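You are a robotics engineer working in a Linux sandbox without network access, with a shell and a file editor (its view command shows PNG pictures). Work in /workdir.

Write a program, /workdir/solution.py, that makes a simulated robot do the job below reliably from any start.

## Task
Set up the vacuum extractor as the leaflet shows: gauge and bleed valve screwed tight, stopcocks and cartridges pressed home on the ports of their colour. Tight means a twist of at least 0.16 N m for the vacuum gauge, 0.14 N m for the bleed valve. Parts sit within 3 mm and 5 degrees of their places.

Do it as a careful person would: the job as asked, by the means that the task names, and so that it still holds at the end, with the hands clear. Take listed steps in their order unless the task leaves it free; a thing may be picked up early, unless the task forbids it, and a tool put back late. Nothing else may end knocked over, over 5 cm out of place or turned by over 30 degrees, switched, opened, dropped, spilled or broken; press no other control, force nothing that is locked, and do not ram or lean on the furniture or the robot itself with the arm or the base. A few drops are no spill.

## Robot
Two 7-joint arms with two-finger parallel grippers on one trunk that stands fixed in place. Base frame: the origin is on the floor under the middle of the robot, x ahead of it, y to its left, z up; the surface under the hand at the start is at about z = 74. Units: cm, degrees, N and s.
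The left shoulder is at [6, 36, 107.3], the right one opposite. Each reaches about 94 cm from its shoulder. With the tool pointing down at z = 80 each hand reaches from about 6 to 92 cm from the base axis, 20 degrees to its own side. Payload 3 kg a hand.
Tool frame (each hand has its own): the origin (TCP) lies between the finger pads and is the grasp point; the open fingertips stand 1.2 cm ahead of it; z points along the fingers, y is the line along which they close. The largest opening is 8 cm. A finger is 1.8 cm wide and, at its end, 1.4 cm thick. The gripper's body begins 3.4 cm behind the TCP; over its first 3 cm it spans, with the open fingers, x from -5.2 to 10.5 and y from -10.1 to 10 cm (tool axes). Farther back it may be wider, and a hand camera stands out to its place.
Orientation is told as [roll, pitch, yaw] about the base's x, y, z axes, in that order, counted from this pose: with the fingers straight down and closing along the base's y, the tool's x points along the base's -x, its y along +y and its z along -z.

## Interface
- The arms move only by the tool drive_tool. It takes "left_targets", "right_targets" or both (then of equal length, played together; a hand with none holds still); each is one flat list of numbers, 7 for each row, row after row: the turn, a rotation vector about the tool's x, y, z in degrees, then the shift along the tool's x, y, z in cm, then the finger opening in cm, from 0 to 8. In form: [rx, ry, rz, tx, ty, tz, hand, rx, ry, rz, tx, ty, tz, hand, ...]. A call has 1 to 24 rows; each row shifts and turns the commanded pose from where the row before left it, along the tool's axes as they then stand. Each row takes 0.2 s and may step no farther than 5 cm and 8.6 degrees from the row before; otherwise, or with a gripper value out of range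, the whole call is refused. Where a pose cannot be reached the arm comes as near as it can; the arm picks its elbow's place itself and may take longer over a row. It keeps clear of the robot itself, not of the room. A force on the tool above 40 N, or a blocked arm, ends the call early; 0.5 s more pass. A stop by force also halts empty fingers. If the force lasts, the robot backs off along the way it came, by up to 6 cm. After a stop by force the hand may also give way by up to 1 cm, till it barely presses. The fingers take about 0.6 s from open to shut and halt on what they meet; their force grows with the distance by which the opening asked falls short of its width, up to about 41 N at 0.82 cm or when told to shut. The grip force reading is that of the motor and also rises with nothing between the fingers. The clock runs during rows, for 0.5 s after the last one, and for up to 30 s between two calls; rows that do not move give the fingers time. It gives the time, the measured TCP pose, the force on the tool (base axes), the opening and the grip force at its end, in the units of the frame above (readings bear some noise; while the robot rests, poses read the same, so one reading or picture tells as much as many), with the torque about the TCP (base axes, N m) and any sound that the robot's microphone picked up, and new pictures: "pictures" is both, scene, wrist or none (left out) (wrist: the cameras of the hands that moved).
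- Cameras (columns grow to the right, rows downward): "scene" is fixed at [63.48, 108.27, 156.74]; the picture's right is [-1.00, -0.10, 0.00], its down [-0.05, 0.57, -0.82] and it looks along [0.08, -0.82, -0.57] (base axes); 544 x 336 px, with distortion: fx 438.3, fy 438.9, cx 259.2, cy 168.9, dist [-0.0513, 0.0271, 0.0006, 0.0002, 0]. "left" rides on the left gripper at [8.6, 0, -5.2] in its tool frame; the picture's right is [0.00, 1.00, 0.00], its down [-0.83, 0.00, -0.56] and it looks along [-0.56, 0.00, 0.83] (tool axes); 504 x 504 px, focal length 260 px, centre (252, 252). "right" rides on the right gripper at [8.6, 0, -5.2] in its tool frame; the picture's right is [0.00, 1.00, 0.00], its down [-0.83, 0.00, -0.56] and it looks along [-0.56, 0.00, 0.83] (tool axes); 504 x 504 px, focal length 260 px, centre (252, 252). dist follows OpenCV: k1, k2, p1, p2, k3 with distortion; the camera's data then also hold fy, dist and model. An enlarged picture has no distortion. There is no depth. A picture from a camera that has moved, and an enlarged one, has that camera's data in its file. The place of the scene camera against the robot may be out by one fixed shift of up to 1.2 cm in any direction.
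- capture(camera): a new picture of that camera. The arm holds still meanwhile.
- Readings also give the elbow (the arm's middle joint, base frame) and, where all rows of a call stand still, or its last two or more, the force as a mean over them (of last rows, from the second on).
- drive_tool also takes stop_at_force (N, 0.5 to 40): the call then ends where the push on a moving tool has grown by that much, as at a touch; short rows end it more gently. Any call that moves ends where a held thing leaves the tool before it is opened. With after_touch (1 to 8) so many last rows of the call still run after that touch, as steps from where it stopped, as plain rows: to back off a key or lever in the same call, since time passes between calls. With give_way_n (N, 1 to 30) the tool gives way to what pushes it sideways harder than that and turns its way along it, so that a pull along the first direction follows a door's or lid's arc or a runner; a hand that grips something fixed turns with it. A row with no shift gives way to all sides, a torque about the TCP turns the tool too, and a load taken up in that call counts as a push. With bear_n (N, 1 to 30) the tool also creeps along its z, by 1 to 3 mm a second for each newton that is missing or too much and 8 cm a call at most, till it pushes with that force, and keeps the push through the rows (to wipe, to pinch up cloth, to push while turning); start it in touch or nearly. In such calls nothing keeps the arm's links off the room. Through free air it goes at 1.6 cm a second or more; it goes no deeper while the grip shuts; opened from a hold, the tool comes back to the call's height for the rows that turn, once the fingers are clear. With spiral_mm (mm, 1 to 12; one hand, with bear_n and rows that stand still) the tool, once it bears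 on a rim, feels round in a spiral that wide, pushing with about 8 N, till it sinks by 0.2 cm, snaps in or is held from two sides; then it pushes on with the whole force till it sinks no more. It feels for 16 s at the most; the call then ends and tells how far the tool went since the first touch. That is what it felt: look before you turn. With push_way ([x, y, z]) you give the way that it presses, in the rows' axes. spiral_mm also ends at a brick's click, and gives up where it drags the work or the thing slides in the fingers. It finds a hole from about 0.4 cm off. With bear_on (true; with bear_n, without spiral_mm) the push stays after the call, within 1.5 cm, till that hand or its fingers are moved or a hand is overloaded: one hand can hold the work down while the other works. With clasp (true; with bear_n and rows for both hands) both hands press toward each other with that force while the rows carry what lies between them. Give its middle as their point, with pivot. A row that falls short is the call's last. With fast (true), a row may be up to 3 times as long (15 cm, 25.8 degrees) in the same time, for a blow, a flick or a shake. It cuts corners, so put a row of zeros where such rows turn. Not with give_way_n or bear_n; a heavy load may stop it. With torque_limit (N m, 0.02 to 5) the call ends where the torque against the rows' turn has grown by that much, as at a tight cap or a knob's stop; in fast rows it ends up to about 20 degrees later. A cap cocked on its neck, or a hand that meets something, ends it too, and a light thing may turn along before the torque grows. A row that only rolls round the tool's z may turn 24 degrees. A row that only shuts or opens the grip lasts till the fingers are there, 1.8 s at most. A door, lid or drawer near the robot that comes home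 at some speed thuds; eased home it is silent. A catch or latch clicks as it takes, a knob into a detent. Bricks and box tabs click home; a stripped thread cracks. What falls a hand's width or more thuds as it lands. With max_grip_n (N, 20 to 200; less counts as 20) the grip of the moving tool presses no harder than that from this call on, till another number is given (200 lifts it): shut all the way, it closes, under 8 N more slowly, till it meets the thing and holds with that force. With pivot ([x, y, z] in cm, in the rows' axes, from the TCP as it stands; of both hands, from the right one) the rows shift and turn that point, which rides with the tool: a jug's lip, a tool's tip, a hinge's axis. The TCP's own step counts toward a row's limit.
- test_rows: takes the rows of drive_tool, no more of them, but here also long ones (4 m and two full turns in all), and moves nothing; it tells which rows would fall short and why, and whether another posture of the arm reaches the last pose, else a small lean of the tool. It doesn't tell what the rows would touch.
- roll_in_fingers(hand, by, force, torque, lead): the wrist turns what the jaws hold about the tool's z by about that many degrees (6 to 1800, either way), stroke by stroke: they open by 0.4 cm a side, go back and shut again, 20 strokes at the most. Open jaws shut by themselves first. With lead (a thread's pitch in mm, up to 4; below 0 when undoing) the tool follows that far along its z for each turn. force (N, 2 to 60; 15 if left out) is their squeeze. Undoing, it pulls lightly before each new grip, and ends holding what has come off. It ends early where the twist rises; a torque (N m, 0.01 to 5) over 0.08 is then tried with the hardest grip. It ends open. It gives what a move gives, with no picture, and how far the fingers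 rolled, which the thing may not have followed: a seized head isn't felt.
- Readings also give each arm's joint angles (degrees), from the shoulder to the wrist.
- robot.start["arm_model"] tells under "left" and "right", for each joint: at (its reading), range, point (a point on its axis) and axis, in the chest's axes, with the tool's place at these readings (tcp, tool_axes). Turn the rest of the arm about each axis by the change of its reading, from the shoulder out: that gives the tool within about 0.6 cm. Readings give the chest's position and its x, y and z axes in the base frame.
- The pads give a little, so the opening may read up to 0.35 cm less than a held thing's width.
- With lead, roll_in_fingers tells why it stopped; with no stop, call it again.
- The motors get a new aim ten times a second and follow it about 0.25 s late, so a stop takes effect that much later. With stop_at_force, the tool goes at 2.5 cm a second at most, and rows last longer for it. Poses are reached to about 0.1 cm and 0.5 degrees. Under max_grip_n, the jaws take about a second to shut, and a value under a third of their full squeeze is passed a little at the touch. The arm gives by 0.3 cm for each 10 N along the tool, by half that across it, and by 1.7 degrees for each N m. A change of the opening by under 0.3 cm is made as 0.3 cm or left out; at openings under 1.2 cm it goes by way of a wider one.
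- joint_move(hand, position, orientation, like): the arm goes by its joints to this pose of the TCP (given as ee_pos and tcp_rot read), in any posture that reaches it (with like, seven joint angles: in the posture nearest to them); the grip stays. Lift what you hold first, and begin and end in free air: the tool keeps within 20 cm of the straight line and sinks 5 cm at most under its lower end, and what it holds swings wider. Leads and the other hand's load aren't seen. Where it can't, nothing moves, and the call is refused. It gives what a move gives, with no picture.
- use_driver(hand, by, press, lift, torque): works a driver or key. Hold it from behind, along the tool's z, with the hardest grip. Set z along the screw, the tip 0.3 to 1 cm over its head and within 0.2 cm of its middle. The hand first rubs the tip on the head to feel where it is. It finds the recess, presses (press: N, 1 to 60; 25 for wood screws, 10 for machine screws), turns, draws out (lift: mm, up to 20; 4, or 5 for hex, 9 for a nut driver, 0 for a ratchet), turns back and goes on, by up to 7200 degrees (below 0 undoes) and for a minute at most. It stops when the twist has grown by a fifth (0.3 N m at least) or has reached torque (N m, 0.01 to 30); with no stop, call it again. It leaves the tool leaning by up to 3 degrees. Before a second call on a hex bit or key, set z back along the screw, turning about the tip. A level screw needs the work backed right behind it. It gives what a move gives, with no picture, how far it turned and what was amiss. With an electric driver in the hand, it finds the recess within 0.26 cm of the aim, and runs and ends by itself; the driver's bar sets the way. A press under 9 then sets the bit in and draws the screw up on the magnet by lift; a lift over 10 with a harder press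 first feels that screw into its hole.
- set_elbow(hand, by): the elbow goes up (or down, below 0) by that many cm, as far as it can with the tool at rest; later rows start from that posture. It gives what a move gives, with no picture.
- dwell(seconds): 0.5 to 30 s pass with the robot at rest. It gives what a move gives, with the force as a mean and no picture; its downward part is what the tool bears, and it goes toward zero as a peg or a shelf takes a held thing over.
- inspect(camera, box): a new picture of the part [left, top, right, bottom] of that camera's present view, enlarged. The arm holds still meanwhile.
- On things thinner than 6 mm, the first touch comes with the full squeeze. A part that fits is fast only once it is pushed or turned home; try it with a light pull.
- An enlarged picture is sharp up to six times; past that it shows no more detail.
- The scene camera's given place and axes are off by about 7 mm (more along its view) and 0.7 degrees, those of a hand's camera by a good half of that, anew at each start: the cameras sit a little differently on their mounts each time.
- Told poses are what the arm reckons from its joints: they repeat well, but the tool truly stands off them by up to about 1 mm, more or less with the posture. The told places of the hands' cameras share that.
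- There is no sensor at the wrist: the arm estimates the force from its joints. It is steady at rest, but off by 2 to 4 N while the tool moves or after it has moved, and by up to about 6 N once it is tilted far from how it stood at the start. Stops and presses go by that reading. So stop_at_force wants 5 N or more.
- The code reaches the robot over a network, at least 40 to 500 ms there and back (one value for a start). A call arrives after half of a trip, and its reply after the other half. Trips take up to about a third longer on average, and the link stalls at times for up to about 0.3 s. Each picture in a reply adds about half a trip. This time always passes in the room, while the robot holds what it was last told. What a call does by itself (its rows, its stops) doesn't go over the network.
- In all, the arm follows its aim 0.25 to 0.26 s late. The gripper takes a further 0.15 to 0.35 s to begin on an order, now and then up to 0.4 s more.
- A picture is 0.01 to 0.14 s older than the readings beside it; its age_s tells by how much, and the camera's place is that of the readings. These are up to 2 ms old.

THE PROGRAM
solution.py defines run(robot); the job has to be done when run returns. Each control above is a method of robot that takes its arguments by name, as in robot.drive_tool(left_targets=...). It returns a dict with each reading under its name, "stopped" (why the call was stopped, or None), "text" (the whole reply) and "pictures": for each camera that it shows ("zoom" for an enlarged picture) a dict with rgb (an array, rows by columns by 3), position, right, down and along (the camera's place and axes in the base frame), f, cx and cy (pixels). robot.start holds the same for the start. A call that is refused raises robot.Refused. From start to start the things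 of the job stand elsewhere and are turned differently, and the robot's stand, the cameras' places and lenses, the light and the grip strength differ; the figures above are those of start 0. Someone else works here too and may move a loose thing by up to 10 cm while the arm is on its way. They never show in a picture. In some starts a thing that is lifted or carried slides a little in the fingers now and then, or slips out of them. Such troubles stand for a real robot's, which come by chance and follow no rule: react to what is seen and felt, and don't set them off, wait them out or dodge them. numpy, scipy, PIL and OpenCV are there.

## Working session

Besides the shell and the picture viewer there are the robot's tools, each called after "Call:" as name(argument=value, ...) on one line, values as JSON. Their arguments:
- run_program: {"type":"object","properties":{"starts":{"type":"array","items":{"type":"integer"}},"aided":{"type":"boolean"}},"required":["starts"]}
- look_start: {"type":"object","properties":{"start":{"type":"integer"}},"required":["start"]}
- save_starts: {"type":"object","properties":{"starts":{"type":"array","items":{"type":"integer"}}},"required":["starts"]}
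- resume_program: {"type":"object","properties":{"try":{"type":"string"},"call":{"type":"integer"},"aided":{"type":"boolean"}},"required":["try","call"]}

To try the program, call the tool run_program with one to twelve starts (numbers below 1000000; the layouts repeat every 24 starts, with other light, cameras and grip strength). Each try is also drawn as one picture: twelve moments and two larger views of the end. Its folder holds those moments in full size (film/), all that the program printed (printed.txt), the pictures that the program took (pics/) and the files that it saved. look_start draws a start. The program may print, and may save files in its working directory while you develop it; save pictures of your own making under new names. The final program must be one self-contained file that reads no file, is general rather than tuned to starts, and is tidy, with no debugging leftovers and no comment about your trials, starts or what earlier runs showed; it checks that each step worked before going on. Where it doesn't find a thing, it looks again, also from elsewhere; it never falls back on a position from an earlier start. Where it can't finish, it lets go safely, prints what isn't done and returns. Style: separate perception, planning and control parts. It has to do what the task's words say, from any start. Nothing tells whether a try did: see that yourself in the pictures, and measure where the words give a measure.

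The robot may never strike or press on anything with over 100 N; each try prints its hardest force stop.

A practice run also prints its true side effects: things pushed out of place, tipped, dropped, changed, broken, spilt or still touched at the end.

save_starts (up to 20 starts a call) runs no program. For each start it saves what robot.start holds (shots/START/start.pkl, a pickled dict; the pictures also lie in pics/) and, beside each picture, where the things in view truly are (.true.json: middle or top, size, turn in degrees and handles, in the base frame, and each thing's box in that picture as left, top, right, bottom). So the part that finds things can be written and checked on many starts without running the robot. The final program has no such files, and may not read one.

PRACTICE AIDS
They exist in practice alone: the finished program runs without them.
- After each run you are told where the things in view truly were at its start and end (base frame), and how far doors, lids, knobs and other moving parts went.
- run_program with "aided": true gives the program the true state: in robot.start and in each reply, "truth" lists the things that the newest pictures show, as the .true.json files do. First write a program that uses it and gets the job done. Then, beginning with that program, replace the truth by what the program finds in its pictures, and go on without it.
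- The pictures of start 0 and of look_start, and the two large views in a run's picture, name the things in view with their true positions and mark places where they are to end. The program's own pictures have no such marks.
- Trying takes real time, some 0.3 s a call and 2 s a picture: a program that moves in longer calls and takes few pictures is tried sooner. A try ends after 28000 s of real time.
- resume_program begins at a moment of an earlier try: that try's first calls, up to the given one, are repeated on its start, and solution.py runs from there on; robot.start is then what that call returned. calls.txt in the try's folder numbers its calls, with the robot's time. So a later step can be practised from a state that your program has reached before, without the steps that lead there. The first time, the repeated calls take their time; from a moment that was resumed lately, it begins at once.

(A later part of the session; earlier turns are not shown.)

```bash
cd /workdir && cat src/3_planning.py src/4_control.py
```

```text
# ======================================================================
# Planning
# ======================================================================

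SIGN = {"left": 1, "right": -1}
# The hand that handles each part.
SIDE = {"tank": "left", "rack": "left", "tube": "left", "gauge": "left", "valve": "left",
        "lid": "right", "stopcock": "right", "cartridge": "right"}
SHOULDER = {side: np.array([6, 36 * sign, 107.3]) for side, sign in SIGN.items()}


def split(tool, side):
    """A tool's orientation as a lean (rotation vector) after a yaw, counted within the wrist's range."""
    axis = np.cross((0, 0, -1), tool[:3, 2])
    lean = axis * (180 - tilt_of(tool)) / max(np.linalg.norm(axis), 1e-9)
    middle = -85 * SIGN[side]
    return np.r_[lean, middle + wrap(yaw_of(turn(*-lean) @ tool @ FINGERS_DOWN) - middle)]


def between(start, goal, side, step, angle=8.0):
    """Tool poses along the straight way, without the start."""
    first, last = (np.r_[pose[:3, 3], split(pose, side)] for pose in (start, goal))
    span = last - first
    count = int(np.ceil(max(np.linalg.norm(span[:3]) / step, np.linalg.norm(span[3:]) / angle, 1)))
    return [frame(*values[:3]) @ turn(*values[3:6]) @ tool_at((0, 0, 0), values[6])
            for values in np.linspace(first, last, count + 1)[1:]]


def route(start, goal, side, body, things, floor, margin=1.5):
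    """Tool poses from start to goal that carry the body's points (tool frame) over the floor and the things."""
    poses = [start] + between(start, goal, side, 3.0)
    clouds = [apply(pose, body) for pose in poses]
    needed = np.array([pose[2, 3] + max(lift_over(points, things, margin), floor - points[:, 2].min())
                       for pose, points in zip(poses, clouds)])
    needed = np.max([needed, np.r_[needed[1:], 0], np.r_[0, needed[:-1]]], axis=0)
    heights = np.minimum(np.maximum.accumulate(needed), np.maximum.accumulate(needed[::-1])[::-1])
    poses = [raised(pose, height - pose[2, 3]) for pose, height in zip(poses, heights)]
    return [poses[0], *poses, poses[-1], goal, goal]


def lift_over(points, things, margin):
    """How far the points must rise to pass over the things."""
    lift = 0
    for thing in things:
        level = inv(upright(thing.pose))
        corners, local = apply(level @ thing.pose, thing.shape.corners), apply(level, points)
        low, high = corners.min(0) - margin, corners.max(0) + margin
        over = ((local > low) & (local < high))[:, :2].all(1)
        if over.any():
            lift = max(lift, high[2] - local[over, 2].min())
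    return lift


def wrist_points(tool, side):
    """The wrist's middle, and the end of the forearm, which stands off it toward the shoulder."""
    wrist = apply(tool, (0, 0, -20.7))
    aside = np.cross(tool[:3, 2], np.cross(SHOULDER[side] - wrist, tool[:3, 2]))
    return np.array([wrist, wrist + 8.8 * aside / np.linalg.norm(aside)])


def reach_margin(tool, side):
    """How much farther the arm could stretch; below 0 where the pose is beyond the arm or the wrist."""
    wrist, forearm = wrist_points(tool, side) - SHOULDER[side]
    roll = SIGN[side] * (split(tool, side)[3] - bearing(wrist))
    most_lean = min(69, 47 + abs(wrap(bearing(tool[:, 2]) - bearing(wrist))) / 2)
    return min(71.9 - np.linalg.norm(forearm), (roll + 195) / 3, (80 - roll) / 3, (most_lean - 180 + tilt_of(tool)) / 3)


def clearance(points, things, enough=3.0):
    """The least distance, up to enough, of the points from the bench and the things."""
    least = min(enough, points[:, 2].min() - BENCH, (BACK + 0.3 * (points[:, 2] - BENCH) - points[:, 0]).min())
    for thing in things:
        local = apply(inv(thing.pose), points)
        low, high = thing.shape.bounds
        near = local[((local > low - least) & (local < high + least)).all(1)]
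        if len(near) and least > 0:
            least = min(least, thing.shape.distance(near))
    return least


@lru_cache
def hand_points(opening):
    """The gripper's skin, closely spaced near the fingers."""
    fine, coarse = hand_shape(opening).skin(0.5), hand_shape(opening).skin(1.5)
    return np.vstack([fine[fine[:, 2] > -5], coarse[coarse[:, 2] <= -5]])


def pose_cost(tool, side, opening, things, rise=8):
    """How ill suited a tool pose is, with the way up from it; infinite where it is no option."""
    margin = min(reach_margin(tool, side), reach_margin(raised(tool, rise), side))
    if margin < 0.8:
        return np.inf
    room = clearance(apply(tool, hand_points(opening)), things, 1.0)
    if room < 0.12 or clearance(wrist_points(tool, side), things, 7) < 6.5:
        return np.inf
    return 1 / room + 2 * max(0, 3.5 - margin) + abs(split(tool, side)[3] + 60 * SIGN[side]) / 200


def cheapest(options):
    """Of tuples that begin with a cost, the one with the least."""
    return min(options, key=lambda option: option[0], default=(np.inf, None))


def feasible(options):
    """Of tuples that begin with a cost, those where it is finite; the cheapest first."""
    return sorted((option for option in options if option[0] < np.inf), key=lambda option: option[0])


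# For each part: the height of the TCP over its foot, the yaws of the hand against it, and whether it may lean.
# A stopcock turns between the pads unless they meet a pair of its six flats.
ANY_YAW = range(0, 360, 10)
GRIPS = {"rack": (9.4, (90, 270), False), "lid": (4.72, (90, 270), False),
         "tube": (9.55, ANY_YAW, True), "gauge": (3.1, ANY_YAW, False), "valve": (3.25, ANY_YAW, False),
         "stopcock": (4.08, range(0, 360, 60), False), "cartridge": (6.2, ANY_YAW, True)}
LONG = ("rack", "lid")
# These sit alike however they are turned about their axis.
ROUND = ("tube", "valve", "cartridge")


def plan_place(kind, grip, spot, side, things, any_spin=False):
    """The cost and the tool pose that put a part, held at grip (in the tool frame), on a spot."""
    tools = [spot @ turn(0, 0, spin) @ inv(grip) for spin in (ANY_YAW if any_spin or kind in ROUND else (0,))]
    return cheapest((pose_cost(tool, side, OPENING[kind], things), tool) for tool in tools)


def mishaps(part, hold):
    """A cost for a hold that is like those that have failed on the part."""
    return 4 * sum(distance < 1 and angle < 25 for distance, angle in (apart(hold, bad) for bad in part.bad_holds))


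def pick_options(part, side, things):
    """The cost and the tool pose, in the part's frame, of each way to take a standing part; the best first."""
    height, yaws, may_lean = GRIPS[part.kind]
    options = []
    for lean, yaw in itertools.product((0, 10, -10, 20, -20, 30, -30) if may_lean else (0,), yaws):
        hold = tool_at((0, 0, height), yaw, lean)
        cost = pose_cost(part.pose @ hold, side, OPENING[part.kind], things)
        options.append((cost + max(lean, -1.5 * lean) / 5 + mishaps(part, hold), hold))
    return feasible(options)


def plan_pick(part, spot, side, things):
    """The tool pose, in the part's frame, from which the part can be taken and put on the spot."""
    least, best, placing = np.inf, None, {}
    for cost, hold in pick_options(part, side, things):
        if cost > least:
            break
        key = (hold[2] if part.kind in ROUND else hold).round(3).tobytes()
        if key not in placing:
            placing[key] = plan_place(part.kind, inv(hold), spot, side, things)[0]
        if cost + placing[key] < least:
            least, best = cost + placing[key], hold
    if best is None:
        raise Trouble(f"no room or reach to take the {part} to its place")
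    return best


def corner_first(mouth, side):
    """Poses that lead a long part into the tank along two walls, first with the corner nearest the shoulder."""
    mirror = np.diag([-SIGN[side], -1, 1, 1])
    corner = frame(11.4, 3.5, 0)
    stages = ((-0.3, -0.3, 0.6, -7, 3), (-0.3, -0.3, -0.45, -7, 3), (0.22, -0.3, -0.45, -7, 3),
              (0.22, -0.3, -0.45, -7, 0), (0.22, 0.2, -0.45, -7, 0), (0.22, 0.2, -0.45, 0, 0),
              (0.22, 0.2, -0.6, 0, 0), (0, 0, -1.0, 0, 0))
    return [mouth @ mirror @ frame(x, y, z) @ corner @ turn(roll, pitch, 0) @ inv(corner) @ mirror
            for x, y, z, roll, pitch in stages]


def tank_grip(tank_pose):
    """The tool pose that takes the tank by the middle of its front wall."""
    return tank_pose @ tool_at((0, -3.9, TANK_RIM - 0.8))


def outline_gap(tank_pose, points):
    """The least level distance of the points from the tank's outline."""
    out = np.abs(apply(inv(tank_pose), points)[:, :2]) - (12.2, 4.2)
    return np.linalg.norm(np.maximum(out, 0), axis=1).min(initial=np.inf)


def room_needed(part, side, things):
    """For each way to take a part, the points of the hand that lie low enough to meet the closed tank."""
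    hand = hand_shape(OPENING[part.kind]).skin(1.0)
    clouds = [apply(part.pose @ hold, hand) for _, hold in pick_options(part, side, things)
              if part.kind != "stopcock" or abs(hold[1, 1]) > 0.99]
    return [points[points[:, 2] < BENCH + TANK_RIM + 1.5] for points in clouds]


def plan_tank(tank, things):
    """A place near the tank's own where both hands reach its ports and that leaves room at the small parts."""
    start = upright(tank.pose)
    others = np.vstack([thing.points(1.0) for thing in things])
    needs = [room_needed(part, SIDE[part.kind], [thing for thing in things if thing is not part])
             for part in things if part.kind in ("gauge", "valve", "stopcock")]

    def effort(place):
        margin = min(reach_margin(tool_at(apply(place, (x, 0, 22)), -60 * SIGN[side]), side)
                     for side, x in (("right", PORTS[0]), ("left", BOSSES["valve"])))
        distance, angle = apart(start, place)
        return 15 * max(0, 2.8 - margin) + (distance > 0) * 8 + distance + angle / 10

    def hindrance(place):
        for options in needs:
            free = sum(outline_gap(place, points) > 0.8 for points in options)
            if free < len(options) / 5:
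                return np.inf
        if place is start:
            return 0
        if outline_gap(place, others) < 1.8:
            return np.inf
        way = between(tank_grip(start), tank_grip(place), "left", 1.5)
        return 3 * max(lift_over(apply(tool, base), things, 1.2) for tool in way)

    base = apply(inv(tank_grip(np.eye(4))), Shape().rectangle(12.2, 4.2, 0).points)
    places = [start] + [frame(x, y, start[2, 3], yaw) for x in range(58, 80) for y in range(-6, 17)
                        for yaw in range(-110, -60, 10)]
    best, least = start, np.inf
    for cost, place in feasible(zip(map(effort, places), places)):
        if cost > least:
            break
        cost += hindrance(place)
        if cost < least:
            best, least = place, cost
    return best


def plan_views(points, side, things):
    """Two tool poses, well apart, from which the hand's camera sees most of the points."""
    middle, hand = points.mean(0), hand_shape(3.0)
    inward = (SHOULDER[side] - middle) * (1, 1, 0) / np.linalg.norm((SHOULDER[side] - middle)[:2])
    options = []
    for yaw, back, pitch in itertools.product(range(0, 360, 30), (0, 6, 12, 18), (0, -20, 20)):
        tool = tool_at(middle + back * inward + (0, 0, 13), yaw, pitch)
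        tool = raised(tool, lift_over(apply(tool, hand_points(3.0)), things, 2))
        if reach_margin(tool, side) > 1.5:
            camera = tool @ MOUNT
            local = apply(inv(camera), points)
            seen = (np.abs(local[:, :2]) < 0.85 * local[:, 2:]).all(1)
            seen &= ~hidden(points, camera[:3, 3], [(hand, tool), *screens_of(things)], 0.3)
            options.append((np.linalg.norm(local.mean(0)) / 100 + abs(pitch) / 600 - seen.mean(), tool))
    first = cheapest(options)[1]
    second = cheapest(option for option in options if apart(option[1] @ MOUNT, first @ MOUNT)[0] > 11)[1]
    if second is None:
        raise Trouble(f"the {side} hand cannot look there")
    return first, second


# The heights on a fallen part's axis at which the pads may close.
STATIONS = {"tube": (8.4, 6.5, 9.3, 4, 1), "gauge": (2.85, 1.95), "valve": (2.85, 1.85), "stopcock": (2.6, 1.75),
            "cartridge": (5.9, 3.7, 1.6)}


def between_pads(points):
    """The middle and the width, along the tool's y, of those points (tool frame) that closing fingers meet."""
    met = points[(np.abs(points[:, 0]) < 1.05) & (np.abs(points[:, 2] - 0.3) < 1.0), 1]
    return ((met.max() + met.min()) / 2, np.ptp(met)) if len(met) else (0, 0)


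def fallen_options(part, side, things, skews):
    """Cost, tool pose and opening of each way to take a fallen part, with the hand skewed against it."""
    skin, options = part.points(0.25), []
    for station, skew, pitch in itertools.product(STATIONS[part.kind], skews, (0, 15, 27, -15, -27, -36, -45, -54)):
        point = apply(part.pose, (0, 0, station))
        for aside in (0, 0.55, -0.55):
            tool = tool_at(point, bearing(part.pose[:, 2]) + skew, pitch) @ frame(aside, 0, -0.2)
            tool = raised(tool, max(0, BENCH + 0.15 - apply(tool, hand_points(3.0))[:, 2].min()))
            x, _, z = apply(inv(tool), point)
            middle, width = between_pads(apply(inv(tool), skin))
            if abs(x) < 0.85 and z < 1.0 and 0 < width < 7.5:
                tool, opening = tool @ frame(0, middle), min(8, np.ceil(4 * width + 3) / 4)
                cost = pose_cost(tool, side, opening, [*things, part], 5) + mishaps(part, inv(part.pose) @ tool)
                options.append((cost + abs(aside) + abs(station - STATIONS[part.kind][0]) / 4, tool, opening))
                if cost < np.inf:
                    break
    return feasible(options)


def plan_stand(kind, grip, slots, side, things):
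    """The cost and the slot in which a held part is best stood up."""
    return cheapest((plan_place(kind, grip, slot.base.pose @ slot.spot, side, things, True)[0], slot) for slot in slots)


def laying_pitch(kind, grip):
    """The hand's pitch for putting a held part on the bench, the TCP's height there, and how ill the part then lies."""
    body = apply(grip, SHAPES[kind].skin())
    options = []
    for pitch in range(-55, 56):
        tool = tool_at((0, 0, 0), 0, pitch)
        part, hand = (apply(tool, points)[:, 2].min() for points in (body, hand_points(3.0)))
        misfit = abs(tilt_of(tool @ grip) - (0 if kind in LONG else 90)) + abs(pitch) / 50
        options.append((misfit + 40 * max(0, part - hand), pitch, BENCH + max(0.03 - part, 0.15 - hand)))
    return cheapest(options)


def plan_lay(kind, grip, side, things):
    """The tool pose that puts a held part on a clear patch of the bench, so that its own hand can take it well."""
    _, pitch, z = laying_pitch(kind, grip)
    spots = [np.array([x, y * SIGN[SIDE[kind]], z]) for x in range(60, 78, 3) for y in range(-6, 43, 3)]
    spots = feasible((spot[0] / 10 - room_at(spot, things), spot)
                     for spot in spots if reach_margin(tool_at(spot, -60 * SIGN[side]), side) > 3)
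    options = []
    for (cost, spot), yaw in itertools.product(spots[:12], range(0, 360, 20)):
        tool = tool_at(spot, yaw, pitch)
        pose = tool @ grip
        if clearance(apply(raised(pose, 1.2), SHAPES[kind].skin(1.0)), things) > 1:
            again = tool if kind in LONG else tool_at(spot + (0, 0, 1), bearing(-pose[:, 2]), 27)
            cost += pose_cost(tool, side, 8.0, things) + pose_cost(again, SIDE[kind], 8.0, things)
            options.append((cost, tool))
    if not feasible(options):
        raise Trouble(f"no clear patch for the {kind}")
    return cheapest(options)[1]


def room_at(spot, things):
    """The level distance, up to 14 cm, from a spot to the nearest thing."""
    return min([14, *(np.linalg.norm((thing.points(1.5) - spot)[:, :2], axis=1).min() for thing in things)])


def plan_rescue(part, slots, things):
    """Side, tool pose and opening with which to take a fallen part: to stand it up, or else to lay it down better."""
    own = SIDE[part.kind]
    on_end = abs(part.pose[2, 2]) > 0.97
    square = range(0, 360, 20) if on_end else (0, 180)
    oblique = () if on_end else (25, 50, 90, 130, 155, 205, 230, 270, 310, 335)
    for side in sorted(SIGN, key=lambda side: side != own):
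        options = fallen_options(part, side, things, square)
        standing_up = feasible((cost + plan_stand(part.kind, inv(tool) @ part.pose, slots, side, things)[0], tool, opening)
                               for cost, tool, opening in options[:30] if (inv(tool) @ part.pose)[2, 2] < -0.35)
        laying = feasible((cost + laying_pitch(part.kind, inv(tool) @ part.pose)[0] / 5, tool, opening)
                          for cost, tool, opening in (options or fallen_options(part, side, things, oblique))[:60])
        if standing_up or laying:
            return side, *(standing_up or laying)[0][1:]
    raise Trouble(f"the {part} lies where no hand can take it")


# ======================================================================
# Control
# ======================================================================

class Arm:
    """One arm with its gripper and camera."""

    def __init__(self, robot, side, readings):
        self.robot, self.side, self.readings = robot, side, readings
        self.jaws, self.load, self.heard = 8.0, [], ""
        self.mount = frame(8.6, 0, -5.2) @ turn(0, -34.1, 0) @ turn(0, 0, 90)
        self.correction = np.eye(4)

    def read(self, name):
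        return np.array(self.readings[f"{self.side}_{name}"], float)

    @property
    def pose(self):
        pose = frame(*self.read("ee_pos"))
        pose[:3, :3] = Rotation.from_euler("xyz", self.read("tcp_rot"), degrees=True).as_matrix()
        return pose @ FINGERS_DOWN

    @property
    def opening(self):
        return float(self.read("opening"))

    def holds(self, thing):
        return self.jaws == 0 and -0.45 < self.opening - WIDTH[thing.kind] < 0.25

    def call(self, control, **arguments):
        """Gives the reason why the call was stopped, or None."""
        reply = getattr(self.robot, control)(**arguments)
        self.readings.update(reply)
        self.heard += str(reply.get("heard", ""))
        return reply["stopped"]

    def drive(self, rows, **options):
        """Plays the rows; tells whether they were stopped."""
        for first in range(0, len(rows), 24):
            targets = [float(value) for row in rows[first:first + 24] for value in (*row, self.jaws)]
            stopped = self.call("drive_tool", **{f"{self.side}_targets": targets}, **options)
            for thing in self.load:
                if not self.holds(thing):
                    raise Trouble(f"the {thing} slipped from the fingers")
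            if stopped:
                return True
        return False

    def feel(self, *goals, step=4.0, **options):
        """Moves through the poses; tells whether something stopped the hand."""
        poses = [self.pose]
        for goal in goals:
            poses += between(poses[-1], goal, self.side, step)
        steps = [inv(before) @ after for before, after in zip(poses, poses[1:])]
        return self.drive([np.r_[rotvec(one), one[:3, 3]] for one in steps], **options)

    def move(self, *goals, **options):
        if self.feel(*goals, **options):
            raise Trouble(f"the {self.side} hand met something on its way")

    def rise(self, height, step=1.5):
        self.move(*[raised(self.pose, height)] * 2, step=step)

    def grip(self, opening):
        self.jaws = float(np.clip(opening, 0, 8))
        self.drive([np.zeros(6)] * 6)

    def screw(self, lead, torque):
        """Turns what the fingers hold clockwise, stroke by stroke; tells whether the twist reached the torque."""
        for _ in range(5):
            stopped = self.call("roll_in_fingers", hand=self.side, by=1080, force=15, torque=torque, lead=lead)
            self.jaws = min(8.0, self.opening)
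            if stopped:
                return "rose to the torque" in stopped
        return False

    def look(self, points=None, screens=()):
        """A picture of the hand's camera, enlarged round the points."""
        box = [0, 0, 504, 504]
        if points is not None:
            local = apply(inv(self.pose @ self.mount @ self.correction), points)
            pixels = np.clip(252 + 260 * local[:, :2] / np.maximum(local[:, 2:], 1), 0, 504)
            half = np.clip(np.ptp(pixels, axis=0).max() / 2 + 10, 42, 252)
            middle = np.clip((pixels.min(0) + pixels.max(0)) / 2, half, 504 - half)
            box = [int(value) for value in (*middle - half, *middle + half)]
        picture = self.robot.inspect(camera=self.side, box=box)["pictures"]["zoom"]
        return View(picture, self.correction, [(hand_shape(self.opening), self.pose), *screens])
```

```bash
cd /workdir && cat src/5_job.py; cat devtail.py body.py exp.sh sub.py
```

```text
# ======================================================================
# The job
# ======================================================================

class Workplace:
    """The two arms and the things known to be round them."""

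    def __init__(self, robot):
        readings = dict(robot.start)
        self.arms = {side: Arm(robot, side, readings) for side in SIGN}
        self.things = []

    def every(self, kind):
        return [thing for thing in self.things if thing.kind == kind]

    def the(self, kind):
        return self.every(kind)[0]

    def others(self, *things):
        left_out = [part for thing in things for part in thing.family]
        return [thing for thing in self.things if thing not in left_out]

    def travel(self, arm, goal):
        for other in self.arms.values():
            if other is not arm:
                self.park(other)
        self.follow_route(arm, goal)

    def park(self, arm):
        rest = tool_at((52, 42 * SIGN[arm.side], 110), -30 * SIGN[arm.side])
        if apart(arm.pose, rest)[0] > 2:
            self.follow_route(arm, rest)

    def follow_route(self, arm, goal):
        body = np.vstack([hand_shape(max(arm.jaws, arm.opening)).skin(1.2)]
                         + [apply(part.local, part.shape.skin(1.0)) for part in arm.load])
        far = np.linalg.norm((goal - arm.pose)[:2, 3]) > 5
        floor = BENCH + (TANK_RIM + 1.5 if far else 0)
        arm.move(*route(arm.pose, goal, arm.side, body, self.others(*arm.load), floor))


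STANDS = {"left": ("tank", "rack", "tube holder", "fitting holder"),
          "right": ("lid", "stopcock holder", "cartridge holder")}
# The agreement from which one picture is enough to tell where a thing stands.
SURE = {"tank": 0.42, "rack": 0.62, "lid": 0.68, "tube holder": 0.45, "fitting holder": 0.5,
        "stopcock holder": 0.64, "cartridge holder": 0.6}
# Height and radius of a circle that lies on a part's colour.
COLOUR_RING = {"stopcock": (3.49, 0.47), "cartridge": (5.7, 0.82)}


class Scout(Workplace):
    """Moves the hand cameras about to find and measure things."""

    def view(self, arm, thing, points):
        return arm.look(points, [(other.shape, other.pose) for other in self.others(thing)])

    def search(self, arm, things, middle, spans):
        """Looks for standing things round a place, from one viewpoint after another."""
        sightings, sign = {thing: [] for thing in things}, SIGN[arm.side]
        x, y = np.clip(middle[0] - 2, 55, 71), sign * np.clip(sign * middle[1], 6, 45)
        for dx, dy, yaw in ((0, 0, 0), (-4, 7, -50), (-7, -3, 35), (-8, 4, -120)):
            self.travel(arm, tool_at((x + dx, y + sign * dy, 109), sign * yaw, 15))
            view = arm.look(None, [(part.shape, part.pose) for part in arm.load])
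            for thing, earlier in list(sightings.items()):
                mark, pose = search_bench(view, thing.whole, middle, spans)[0]
                if mark > SURE[thing.kind] or any(mark > 0.3 and apart(pose, seen)[0] < 1.5 for seen in earlier):
                    thing.pose = standing(pose)
                    del sightings[thing]
                earlier.append(pose)
            if not sightings:
                return view
        raise Trouble(f"the {next(iter(sightings))} is not to be found")

    def survey(self, arm, target):
        """Finds the things on the arm's side and calibrates its camera on one of them."""
        things = [Thing(kind, np.eye(4)) for kind in STANDS[arm.side]]
        for thing in things:
            for kind, place in STOCK.get(thing.kind, ()):
                Thing(kind, frame(*place), thing)
        view = self.search(arm, things, (73, 19 * SIGN[arm.side]), (22, 28))
        self.things += [part for thing in things for part in thing.family]
        target = self.the(target)
        for _ in range(3):
            if self.calibrate(arm, target):
                break
            self.search(arm, [target], target.pose[:2, 3], (13, 13))
        else:
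            raise Trouble(f"the {arm.side} camera could not be calibrated")
        view.pose = view.told @ arm.correction
        for thing in things:
            if thing is not target:
                thing.pose = fit_standing(view, thing.whole, thing.pose)[1]

    def calibrate(self, arm, thing):
        groups, poses = [], []
        for height, yaws in ((24, (0, -90, -180)), (16, (-180, -90))):
            groups.append([])
            for yaw in yaws:
                self.travel(arm, tool_at(thing.pose[:3, 3] + (0, 0, height), yaw * SIGN[arm.side]))
                view = arm.look()
                rough = candidates([view], thing.shape, spun(thing.pose, range(-4, 5)), (2.4, 2.4), 0.2)[0]
                groups[-1].append(view)
                poses.append(fit([view], thing.shape, rough, (3, 3, 1, 1, 1, 20), 0.4))
                if agreement([view], thing.shape, poses[-1]) < 0.5:
                    return False
        correction, pose = calibrate(groups, thing.shape, poses)
        if min(agreement([view], thing.shape, pose) for group in groups for view in group) < 0.5:
            return False
        arm.correction, thing.pose = correction, pose
        return True

    def locate(self, arm, thing):
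        """Measures where a thing stands, with all that it bears, near its known place."""
        whole = thing.whole
        view = self.view(arm, thing, apply(thing.pose, whole.corners * (1.1, 1.3, 1)))
        mark, pose = fit_standing(view, whole, thing.pose)
        if mark > 0.45:
            thing.pose = fit([view], feet_shape(), pose, STANDING) if thing.kind == "tank" and not thing.load else pose
        return mark, view

    def sight(self, arm, thing, viewpoint):
        """Measures a standing thing from a viewpoint, given in its frame; looks farther if it has been moved."""
        for _ in range(3):
            self.travel(arm, upright(thing.pose) @ viewpoint)
            before = thing.pose
            mark, view = self.locate(arm, thing)
            if mark < 0.45:
                self.search(arm, [thing], thing.pose[:2, 3], (13, 13))
                raise Moved(f"the {thing} has been moved")
            if apart(before, thing.pose)[0] < 1.2:
                return view
        raise Trouble(f"the {thing} does not keep its place")

    def measure(self, arm, part):
        """Measures from close by where a part stands on what bears it."""
        view = self.view(arm, part, apply(part.pose, part.shape.corners))
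        mark, part.pose = best_fit([view], part.shape, [part.pose], (0.3, 0.3, 0.03, 0.3, 0.3, 2), 0.15)
        return mark, view

    def measure_held(self, arm, part):
        view = self.view(arm, part, apply(part.pose, part.shape.corners + (0, 0, -0.5)))
        mark, part.pose = fit_held(view, part.shape, part.pose, arm.pose)
        return mark, view

    def measure_seat(self, arm, base, mouth):
        """Measures from close by where the base lies round the mouth of a seat."""
        spot = base.pose @ mouth
        view = self.view(arm, base, apply(spot, Shape().ring(0, 0, 0, 2.5).points))
        mark, base.pose = best_fit([view], base.whole, [base.pose], (0.3, 0.3, 0.02, 0.05, 0.05, 0.2), 0.15, upright(spot))
        return mark, view

    def measure_seated(self, arm, part):
        view = self.view(arm, part, apply(part.pose, part.shape.corners))
        rough = candidates([view], part.shape, [part.pose], (0.6, 0.6), 0.06)
        mark, part.pose = best_fit([view], part.shape, [part.pose, *rough], (0.3, 0.3, 0.15, 2, 2, 5), 0.2)
        return mark, view

    def read_colours(self, arm, kind):
        holder = self.the(f"{kind} holder")
        for yaw in (90, 130, 50, 90):
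            with suppress(Moved):
                view = self.sight(arm, holder, tool_at((0, -2, 20), yaw, 15))
                for part in holder.load:
                    part.colour = part_colour(view, part, part.pose)
            if {part.colour for part in self.every(kind)} == set(COLOURS):
                return
        raise Trouble(f"the colours in the {holder} are not clear")

    def read_ports(self, arm):
        """Tells the lid's ends apart by the brass boss; gives the place of each colour's port."""
        lid = self.the("lid")
        for yaw in (90, 130, 50, 90):
            with suppress(Moved):
                view = self.sight(arm, lid, tool_at((0, 0, 19), yaw))
                brass, black = (view.colours(apply(lid.pose, Shape().ring(x, 0, BOSS_TOP, 0.86).points)).sum()
                                for x in BOSSES.values())
                if black > brass:
                    lid.pose = lid.pose @ turn(0, 0, 180)
                ports = {ring_colour(view, lid.pose, x, LID_TOP, 0.95): x for x in PORTS}
                if set(ports) == set(COLOURS):
                    return ports
        raise Trouble("the colours of the ports are not clear")


# How far a part goes down from the mouth of its seat, the push that sends it in, and how much may then be left.
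ENTRY = {"rack": (TANK_RIM - TANK_FLOOR, 8, 0.25), "tube": (RACK_SHELF - RACK_BASE, 6, 0.3),
         "lid": (LID_UNDERSIDE, 10, 0.25), "gauge": (STEM, 6, 0.7), "valve": (STEM, 6, 0.88),
         "stopcock": (0.75, 8, 0.45), "cartridge": (0.9, 12, 0.72)}
# Lead in mm and the wrist's twist, which lies above the part's by the friction of the joint.
THREADS = {"gauge": (1.0, 0.34), "valve": (2.0, 0.27)}
PUSH_FITS = ("stopcock", "cartridge")
TRIES = 8


class Fitter(Scout):
    """Takes parts to their seats."""

    def draw_tank(self):
        """Draws the tank to where both hands reach all its ports."""
        arm, tank = self.arms["left"], self.the("tank")
        for _ in range(TRIES):
            place = plan_tank(tank, self.others(tank))
            if apart(place, tank.pose)[0] < 1.5:
                return
            try:
                self.carry_tank(arm, tank, place)
            except Moved as trouble:
                print(trouble)
            except Trouble as trouble:
                print(trouble)
                self.recover(arm, tank)
        raise Trouble("the tank could not be drawn within reach")

    def carry_tank(self, arm, tank, place):
        arm.jaws = OPENING["tank"]
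        self.sight(arm, tank, raised(tank_grip(np.eye(4)), 9))
        hold = tank_grip(upright(tank.pose))
        arm.move(raised(hold, 2.5))
        arm.move(hold, step=1, stop_at_force=8)
        arm.grip(0)
        tank.put(tank.pose, arm)
        goal = place @ inv(tank.local)
        arm.move(raised(arm.pose, 0.9), step=0.3)
        body = apply(tank.local, tank.shape.skin(1.0))
        arm.move(*route(raised(hold, 0.9), raised(goal, 0.9), arm.side, body, self.others(tank), BENCH, 1.2), step=1.5)
        arm.move(raised(goal, 0.5))
        arm.move(raised(arm.pose, -0.9), step=0.2)
        tank.put(place, None)
        arm.grip(OPENING["tank"])
        self.sight(arm, tank, raised(tank_grip(np.eye(4)), 9))

    def take(self, arm, part, seat):
        stand = part.root
        hold = plan_pick(part, seat, arm.side, self.others(part))
        arm.jaws = OPENING[part.kind]
        over = inv(stand.pose) @ part.pose @ hold
        self.sight(arm, stand, raised(over, max(8, 15 - over[2, 3])))
        arm.move(*[raised(part.pose @ hold, 3.5)] * 2)
        if self.measure(arm, part)[0] < 0.3:
            raise Trouble(f"the {part} is not in its place")
        goal = upright(part.pose) @ hold
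        arm.move(raised(goal, 2.2))
        if arm.feel(goal, step=1, stop_at_force=7) and apart(arm.pose, goal)[0] > 0.25:
            raise Trouble(f"the fingers met the {part} too early")
        arm.grip(0)
        part.put(part.pose, arm)
        arm.rise(4, 1.0)

    def bring(self, arm, part, base, seat):
        """Carries the part over its seat; gives the seat, turned as the part is to meet it."""
        depth, stand = ENTRY[part.kind][0], base.root
        tool = plan_place(part.kind, part.local, base.pose @ seat, arm.side, self.others(part))[1]
        seat = inv(base.pose) @ tool @ part.local
        self.sight(arm, stand, raised(inv(stand.pose) @ tool, depth + 2) @ frame(-7 if base.kind == "tank" else 0))
        if base.kind == "tank":
            self.travel(arm, raised(base.pose @ seat @ inv(part.local), depth + 2))
        self.measure_held(arm, part)
        if base.kind != "tank":
            self.measure_seat(arm, base, raised(seat, depth))
        return seat

    def insert(self, arm, part, base, seat, grope):
        depth, push, allowed = ENTRY[part.kind]
        goal = base.pose @ seat @ inv(part.local)
        if base.kind == "tank":
            way = [pose @ inv(part.local) for pose in corner_first(raised(base.pose @ seat, depth))]
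            arm.move(way[0])
            arm.feel(*(tool for tool in way for _ in range(2)), step=0.3, stop_at_force=22)
        else:
            arm.move(raised(goal, depth + 0.5))
        arm.heard = ""
        arm.feel(raised(goal, -push / 20), step=0.5, stop_at_force=push)
        if grope and base.kind != "tank" and (arm.pose - goal)[2, 3] > allowed:
            arm.drive([np.zeros(6)] * 2, bear_n=8, spiral_mm=3, push_way=(-arm.pose[2, :3]).tolist())
            arm.feel(raised(arm.pose, (goal - arm.pose)[2, 3] - push / 20), step=0.5, stop_at_force=push)
        left = (arm.pose - goal)[2, 3]
        if left > allowed and "snap" not in arm.heard:
            arm.rise(depth + 1 - left)
            raise Trouble(f"the {part} stopped {left:.1f} cm short of its seat")

    def press_home(self, arm, part):
        for force in (20, 30):
            if "snap" not in arm.heard:
                arm.feel(raised(arm.pose, -2.4), step=0.15, stop_at_force=force)
        if "snap" not in arm.heard:
            raise Trouble(f"the {part} did not snap home")

    def install(self, part, base, seat):
        arm, misses = self.arms[SIDE[part.kind]], 0
        for _ in range(TRIES):
            if part.fitted:
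                return
            try:
                if part.carrier is not arm:
                    self.take(arm, part, base.pose @ seat)
                seat = self.bring(arm, part, base, seat)
                misses += 1
                self.insert(arm, part, base, seat, misses > 1)
                if part.kind in PUSH_FITS:
                    self.press_home(arm, part)
                part.put(base.pose @ seat, base)
                if part.kind not in THREADS:
                    arm.grip(OPENING[part.kind])
                elif not arm.screw(*THREADS[part.kind]):
                    raise Trouble(f"the {part} does not get tight")
                arm.rise(4)
                mark = self.measure_seated(arm, part)[0]
                if mark < 0.3 or apart(seat, part.local)[0] > 0.45:
                    raise Trouble(f"the {part} does not sit as it should")
                part.local = frame(*part.local[:2, 3], seat[2, 3], yaw_of(part.local)) if base.kind == "tank" else seat
                part.fitted = True
            except Moved as trouble:
                print(trouble)
            except Trouble as trouble:
                print(trouble)
                self.recover(arm, part)
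        if not part.fitted:
            raise Trouble(f"the {part} could not be fitted")

    def recover(self, arm, part):
        if not (part.carrier is arm and arm.holds(part)):
            raise Trouble("lost")


class Job(Fitter):
    """The leaflet's steps."""

    def __init__(self, robot):
        super().__init__(robot)
        self.ports = {}
        self.steps = [("finding the things", self.find_things), ("the rack", self.fit_rack),
                      ("the tubes", self.fit_tubes), ("the lid", self.fit_lid),
                      ("the gauge and the bleed valve", self.screw_fittings),
                      ("the stopcocks", self.fit_stopcocks), ("the cartridges", self.fit_cartridges)]

    def find_things(self):
        self.survey(self.arms["right"], "lid")
        self.ports = self.read_ports(self.arms["right"])
        self.survey(self.arms["left"], "rack")

    def fit_rack(self):
        self.draw_tank()
        self.install(self.the("rack"), self.the("tank"), frame(0, 0, TANK_FLOOR))

    def fit_tubes(self):
        for tube, x in zip(self.every("tube"), sorted(PORTS, key=abs)):
            self.install(tube, self.the("rack"), frame(x, 0, RACK_BASE))

    def fit_lid(self):
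        self.draw_tank()
        self.install(self.the("lid"), self.the("tank"), frame(0, 0, TANK_RIM - LID_UNDERSIDE))

    def screw_fittings(self):
        for kind, x in BOSSES.items():
            self.install(self.the(kind), self.the("lid"), frame(x, 0, BOSS_TOP - STEM))

    def fit_by_colour(self, kind, height):
        self.read_colours(self.arms[SIDE[kind]], kind)
        for part in sorted(self.every(kind), key=lambda part: self.ports[part.colour]):
            self.install(part, self.the("lid"), frame(self.ports[part.colour], 0, height))

    def fit_stopcocks(self):
        self.fit_by_colour("stopcock", STOPCOCK_FOOT)

    def fit_cartridges(self):
        self.fit_by_colour("cartridge", CARTRIDGE_FOOT)

    def leave(self):
        for arm in self.arms.values():
            self.park(arm)


# ---------------------------------------------------------------- dev only
import pickle as _pk, traceback as _tb, time as _time
LOG = []; NCALL = [0]
import builtins as _bi
_lf = []
def print(*a):
    if not _lf: _lf.append(open('log.txt', 'w'))
    _bi.print(*a, file=_lf[0], flush=True)
def say(arm, tag=''):
    r = arm.readings; h = arm.side
    print(tag, 'call', NCALL[0], 't', r['time'], r[h+'_ee_pos'], r[h+'_tcp_rot'], 'F', r[h+'_ft_force'], 'Tz', r[h+'_wrist_torque'][2], 'o', r[h+'_opening'], r[h+'_finger_force'], (r.get('stopped') or '')[:110], arm.heard)
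def keep(view, tag, items=()):
    LOG.append(dict(tag=tag, rgb=cv2.imencode('.jpg', view.rgb, [1, 97, cv2.IMWRITE_JPEG_SAMPLING_FACTOR, cv2.IMWRITE_JPEG_SAMPLING_FACTOR_444])[1].ravel(), told=view.told, pose=view.pose, f=view.focal, centre=view.centre, screens=[(s.solids, p) for s, p in view.screens],
                    marks=[view.project(view.edges(s, p)[0]) for s, p in items], poses=[p for s, p in items], call=NCALL[0]))
def ps(p): return '(%.2f %.2f %.2f | yaw %.2f tilt %.2f)' % (*p[:3, 3], yaw_of(p), tilt_of(p))
def dump(): _pk.dump(LOG, open('log.pkl', 'wb'))
def _wrap(name):
    f = getattr(Job, name)
    def g(self, arm, thing, *a, **k):
        before = thing.pose.copy()
        out = f(self, arm, thing, *a, **k)
        mark, view = out
        d = inv(arm.pose if name == 'measure_held' else upright(before))
        ch = (d @ thing.pose)[:3, 3] - (d @ before)[:3, 3]
        print('  [%d] %s %s %.2f %s change %s rot %s' % (len(LOG), name, thing, mark, ps(thing.pose), ch.round(2), rotvec(d @ thing.pose @ inv(before) @ inv(d)).round(2)))
        keep(view, f'{name} {thing}', [(thing.whole, thing.pose)]); LOG[-1]['tool'] = arm.pose; LOG[-1]['before'] = before
        return out
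    setattr(Job, name, g)
for _n in ('locate', 'measure', 'measure_held', 'measure_seat', 'measure_seated'): _wrap(_n)
_sb = search_bench
def search_bench(view, shape, middle, spans):
    r = _sb(view, shape, middle, spans)
    print('  [%d] search %.2f %s next %.2f' % (len(LOG), r[0][0], ps(r[0][1]), max([b for b, Q in r if apart(Q, r[0][1])[0] > 1] + [0])))
    keep(view, 'search', [(shape, r[0][1])]); return r
_cal = calibrate
def calibrate(groups, shape, poses):
    c, P = _cal(groups, shape, poses)
    print('  calib', c[:3, 3].round(2), rotvec(c).round(2), ps(P), [round(agreement([v], shape, P), 2) for g in groups for v in g]); return c, P
_call = Arm.call
def _c(self, control, **a):
    s = _call(self, control, **a)
    if s or control != 'drive_tool' or self.readings.get('heard'): say(self, '    ' + control[:5] + ' ' + str({k: v for k, v in a.items() if 'targets' not in k and k != 'hand'}) + ' ' + str(self.readings.get('fingers rolled', '') if control != 'drive_tool' else ''))
    self.readings.pop('heard', None)
    return s
Arm.call = _c
_ins = Job.insert
def _i(self, arm, part, base, seat, grope):
    try: _ins(self, arm, part, base, seat, grope)
    finally: print('    inserted', ps(inv(base.pose @ seat) @ part.pose), 'lean %.0f' % np.linalg.norm(split(arm.pose, arm.side)[:3]), 'yaw %.0f' % split(arm.pose, arm.side)[3], 'o', arm.opening)
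Job.insert = _i
class Counted:
    def __init__(s, robot): s.r = robot; s.start = robot.start; s.Refused = robot.Refused
    def __getattr__(s, n):
        def f(**k): NCALL[0] += 1; return getattr(s.r, n)(**k)
        return f
def save_state(J, name='state.pkl'):
    idx = lambda c: J.things.index(c) if c in J.things else (c.side if c is not None else None)
    _pk.dump(dict(things=[(t.kind, t.colour, t.pose.tolist(), idx(t.carrier), t.fitted) for t in J.things], corr=[a.correction.tolist() for a in J.arms.values()], jaws=[a.jaws for a in J.arms.values()], ports=J.ports), open(name, 'wb'))
def load_state(J, S):
    J.things = [Thing(e[0], np.array(e[2])) for e in S['things']]
    for t, (k, c, p, i, f) in zip(J.things, S['things']):
        t.colour, t.fitted = c, f
        if i is not None: t.put(np.array(p), J.arms[i] if isinstance(i, str) else J.things[i])
    for a, c, j in zip(J.arms.values(), S['corr'], S['jaws']): a.correction, a.jaws = np.array(c), j
    J.ports = S['ports']
_T0 = _time.time()
def mark(J, name):
    print('== %s call %d t %.0f real %.0f cpu %.0f' % (name, NCALL[0], J.arms['left'].readings['time'], _time.time() - _T0, _time.process_time()))
    save_state(J, 'state%d.pkl' % NCALL[0])
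_inst = Job.install
def _in(self, part, *a):
    if not part.fitted: mark(self, str(part))
    return _inst(self, part, *a)
Job.install = _in
_dt = Job.draw_tank
def _d(self): mark(self, 'tank'); return _dt(self)
Job.draw_tank = _d
def truths(r, names=('',)):
    return [(t['name'], t['centre'], t['yaw'], t['tilt']) for t in r.get('truth', []) if any(n in t['name'] for n in names)]

def _recover(self, arm, part):
    say(arm, '!! recover'); mark(self, 'recover ' + str(part))
    if part.carrier is arm and arm.holds(part): return
    print('!! believed', ps(part.pose), truths(arm.robot.capture(camera='scene'), [part.kind]))
    keep(arm.look(), 'lost'); spot = arm.pose[:3, 3]
    part.put(part.pose, None); arm.grip(min(8, WIDTH[part.kind] + 1)); arm.rise(4)
    for dx, dy, yaw in ((0, 0, -60), (-5, 5, 0), (-5, -5, -140)):
        self.travel(arm, tool_at((min(spot[0] + dx, 72), spot[1] + dy, 103), yaw * SIGN[arm.side], 20))
        keep(arm.look(None, [(t.shape, t.pose) for t in self.others(part)]), 'lost'); print('!! truth', truths(arm.robot.capture(camera=arm.side), [part.kind]))
    if part.kind in ('tank', 'rack', 'lid'):
        self.search(arm, [part], part.pose[:2, 3], (15, 15))
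    else:
        part.pose = frame(0, 0, 0); part.fitted = True
Job.recover = _recover
def run(robot):
    J = Job(Counted(robot))
    try:
        for name, step in J.steps: step()
        J.leave(); print('DONE')
    except Exception:
        print(_tb.format_exc()[-700:])
        for arm in J.arms.values(): say(arm, 'end'); keep(arm.look(), 'end')
    finally: dump()
#!/bin/sh
cat src/[1-5]_*.py devtail.py ${1:-body.py} > solution.py && python -c "import solution"
def sub(f,*pairs):
    f='/workdir/'+f; s=open(f).read()
    for a,b in zip(pairs[::2],pairs[1::2]):
        assert s.count(a)==1,(f,a,s.count(a))
        s=s.replace(a,b)
    open(f,'w').write(s)
def between(f,start,end,new):
    f='/workdir/'+f; s=open(f).read(); i=s.index(start); j=s.index(end,i) if end else len(s)
    open(f,'w').write(s[:i]+new+s[j:])
```

```bash
cd /workdir; cat tmp/b_drop.py; ls runs
```

```text
DROPS = []
def drop(J, part, base, seat, rng):
    arm = J.arms[SIDE[part.kind]]; robot = arm.robot
    for _ in range(3):
        try:
            hold = plan_pick(part, base.pose @ seat, arm.side, J.others(part)); J.take(arm, part, base.pose @ seat); break
        except Trouble as t: print(t); part.put(part.pose, part.carrier if part.carrier is not arm else None)
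    else: return
    tool = raised(plan_place(part.kind, part.local, base.pose @ seat, arm.side, J.others(part))[1], 4)
    body = np.vstack([hand_shape(2).skin(1.2), apply(part.local, part.shape.skin(1.0))])
    poses = [arm.pose]
    for goal in route(arm.pose, tool, arm.side, body, J.others(part), BENCH + TANK_RIM + 1.5): poses += between(poses[-1], goal, arm.side, 4.0)
    k = int(rng.integers(0, 9)); poses = poses[:k + 4]
    rows = [float(v) for i, (a, b) in enumerate(zip(poses, poses[1:])) for v in (*rotvec(inv(a) @ b), *(inv(a) @ b)[:3, 3], 0 if i < k else OPENING[part.kind])]
    part.put(part.pose, None); arm.jaws = OPENING[part.kind]
    arm.call('drive_tool', **{arm.side + '_targets': rows}); spot = arm.pose[:3, 3]
    J.things.remove(part)
    rec = dict(kind=part.kind, colour=part.colour, k=k, spot=spot, things=[(t.kind, t.pose) for t in J.things], views=[], side=arm.side, earlier=[d['truth'] for d in DROPS if d['truth']])
    def shot(points=None):
        keep(arm.look(points, [(t.shape, t.pose) for t in J.things]), 'drop ' + str(part)); rec['views'].append(len(LOG) - 1)
    sign = SIGN[arm.side]; T = []
    for dx, yaw in ((0, 0), (-3, -90)):
        J.travel(arm, tool_at((70 + dx, sign * np.clip(sign * spot[1], 8, 40), 109), yaw * sign, 15)); shot()
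        T += truths(robot.capture(camera=arm.side), [part.kind])
    T += truths(robot.capture(camera='scene'), [part.kind])
    known = [apply(t.pose, (0, 0, t.shape.bounds[1][2] / 2)) for t in J.things if t.kind == part.kind] + [d['truth'][1] for d in DROPS if d['truth'] and d['kind'] == part.kind]
    new = [t for t in T if (part.colour is None or part.colour in t[0]) and all(np.linalg.norm(np.subtract(t[1], q)) > 1 for q in known)]
    rec['truth'] = new[0] if new else None; DROPS.append(rec)
    print('DROP', part, 'k', k, 'at', spot.round(0), rec['truth'])
    if new and new[0][1][2] > 73:
        c = np.array(new[0][1]) + np.r_[rng.normal(0, 0.7, 2), 0]
        for yaw in (-20, -110):
            tool = tool_at((c[0], c[1], max(c[2] + 14, 92)), yaw * sign)
            if reach_margin(tool, arm.side) < 1: tool = tool_at((c[0] - 7, c[1], max(c[2] + 14, 92)), yaw * sign, -15)
            if reach_margin(tool, arm.side) > 0.5:
                J.travel(arm, tool); shot(c + Shape().ring(0, 0, 0, 7).points)

def run(robot):
    J = Job(Counted(robot)); rng = np.random.default_rng(int(abs(robot.start['left_ee_pos'][0]) * 1000))
    try:
        J.find_things(); J.fit_rack()
        for tube, x in zip(J.every('tube'), PORTS): drop(J, tube, J.the('rack'), frame(x, 0, RACK_BASE), rng)
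        J.fit_lid()
        for kind, x in BOSSES.items(): drop(J, J.the(kind), J.the('lid'), frame(x, 0, BOSS_TOP - STEM), rng)
        for kind, z in (('stopcock', STOPCOCK_FOOT), ('cartridge', CARTRIDGE_FOOT)):
            J.read_colours(J.arms['right'], kind)
            for part in sorted(J.every(kind), key=lambda part: J.ports[part.colour])[:3]: drop(J, part, J.the('lid'), frame(J.ports[part.colour], 0, z), rng)
    except Exception:
        print(_tb.format_exc()[-700:])
    finally: dump(); _pk.dump(DROPS, open('drops.pkl', 'wb'))
003_start0
004_start0
005_start0
006_start0
007_start0
008_start0
009_start1
009_start10
009_start13
009_start15
009_start21
009_start3
009_start6
009_start9
010_start4
011_start4
012_start4
013_start4
014_start4
015_start4
016_start4
017_start0
017_start1
017_start2
017_start3
018_start2
019_start2
020_start25
020_start29
020_start31
020_start32
020_start35
020_start36
020_start37
020_start38
020_start40
020_start41
020_start42
020_start43
021_start0
022_start25
022_start31
022_start35
022_start36
022_start38
022_start41
```

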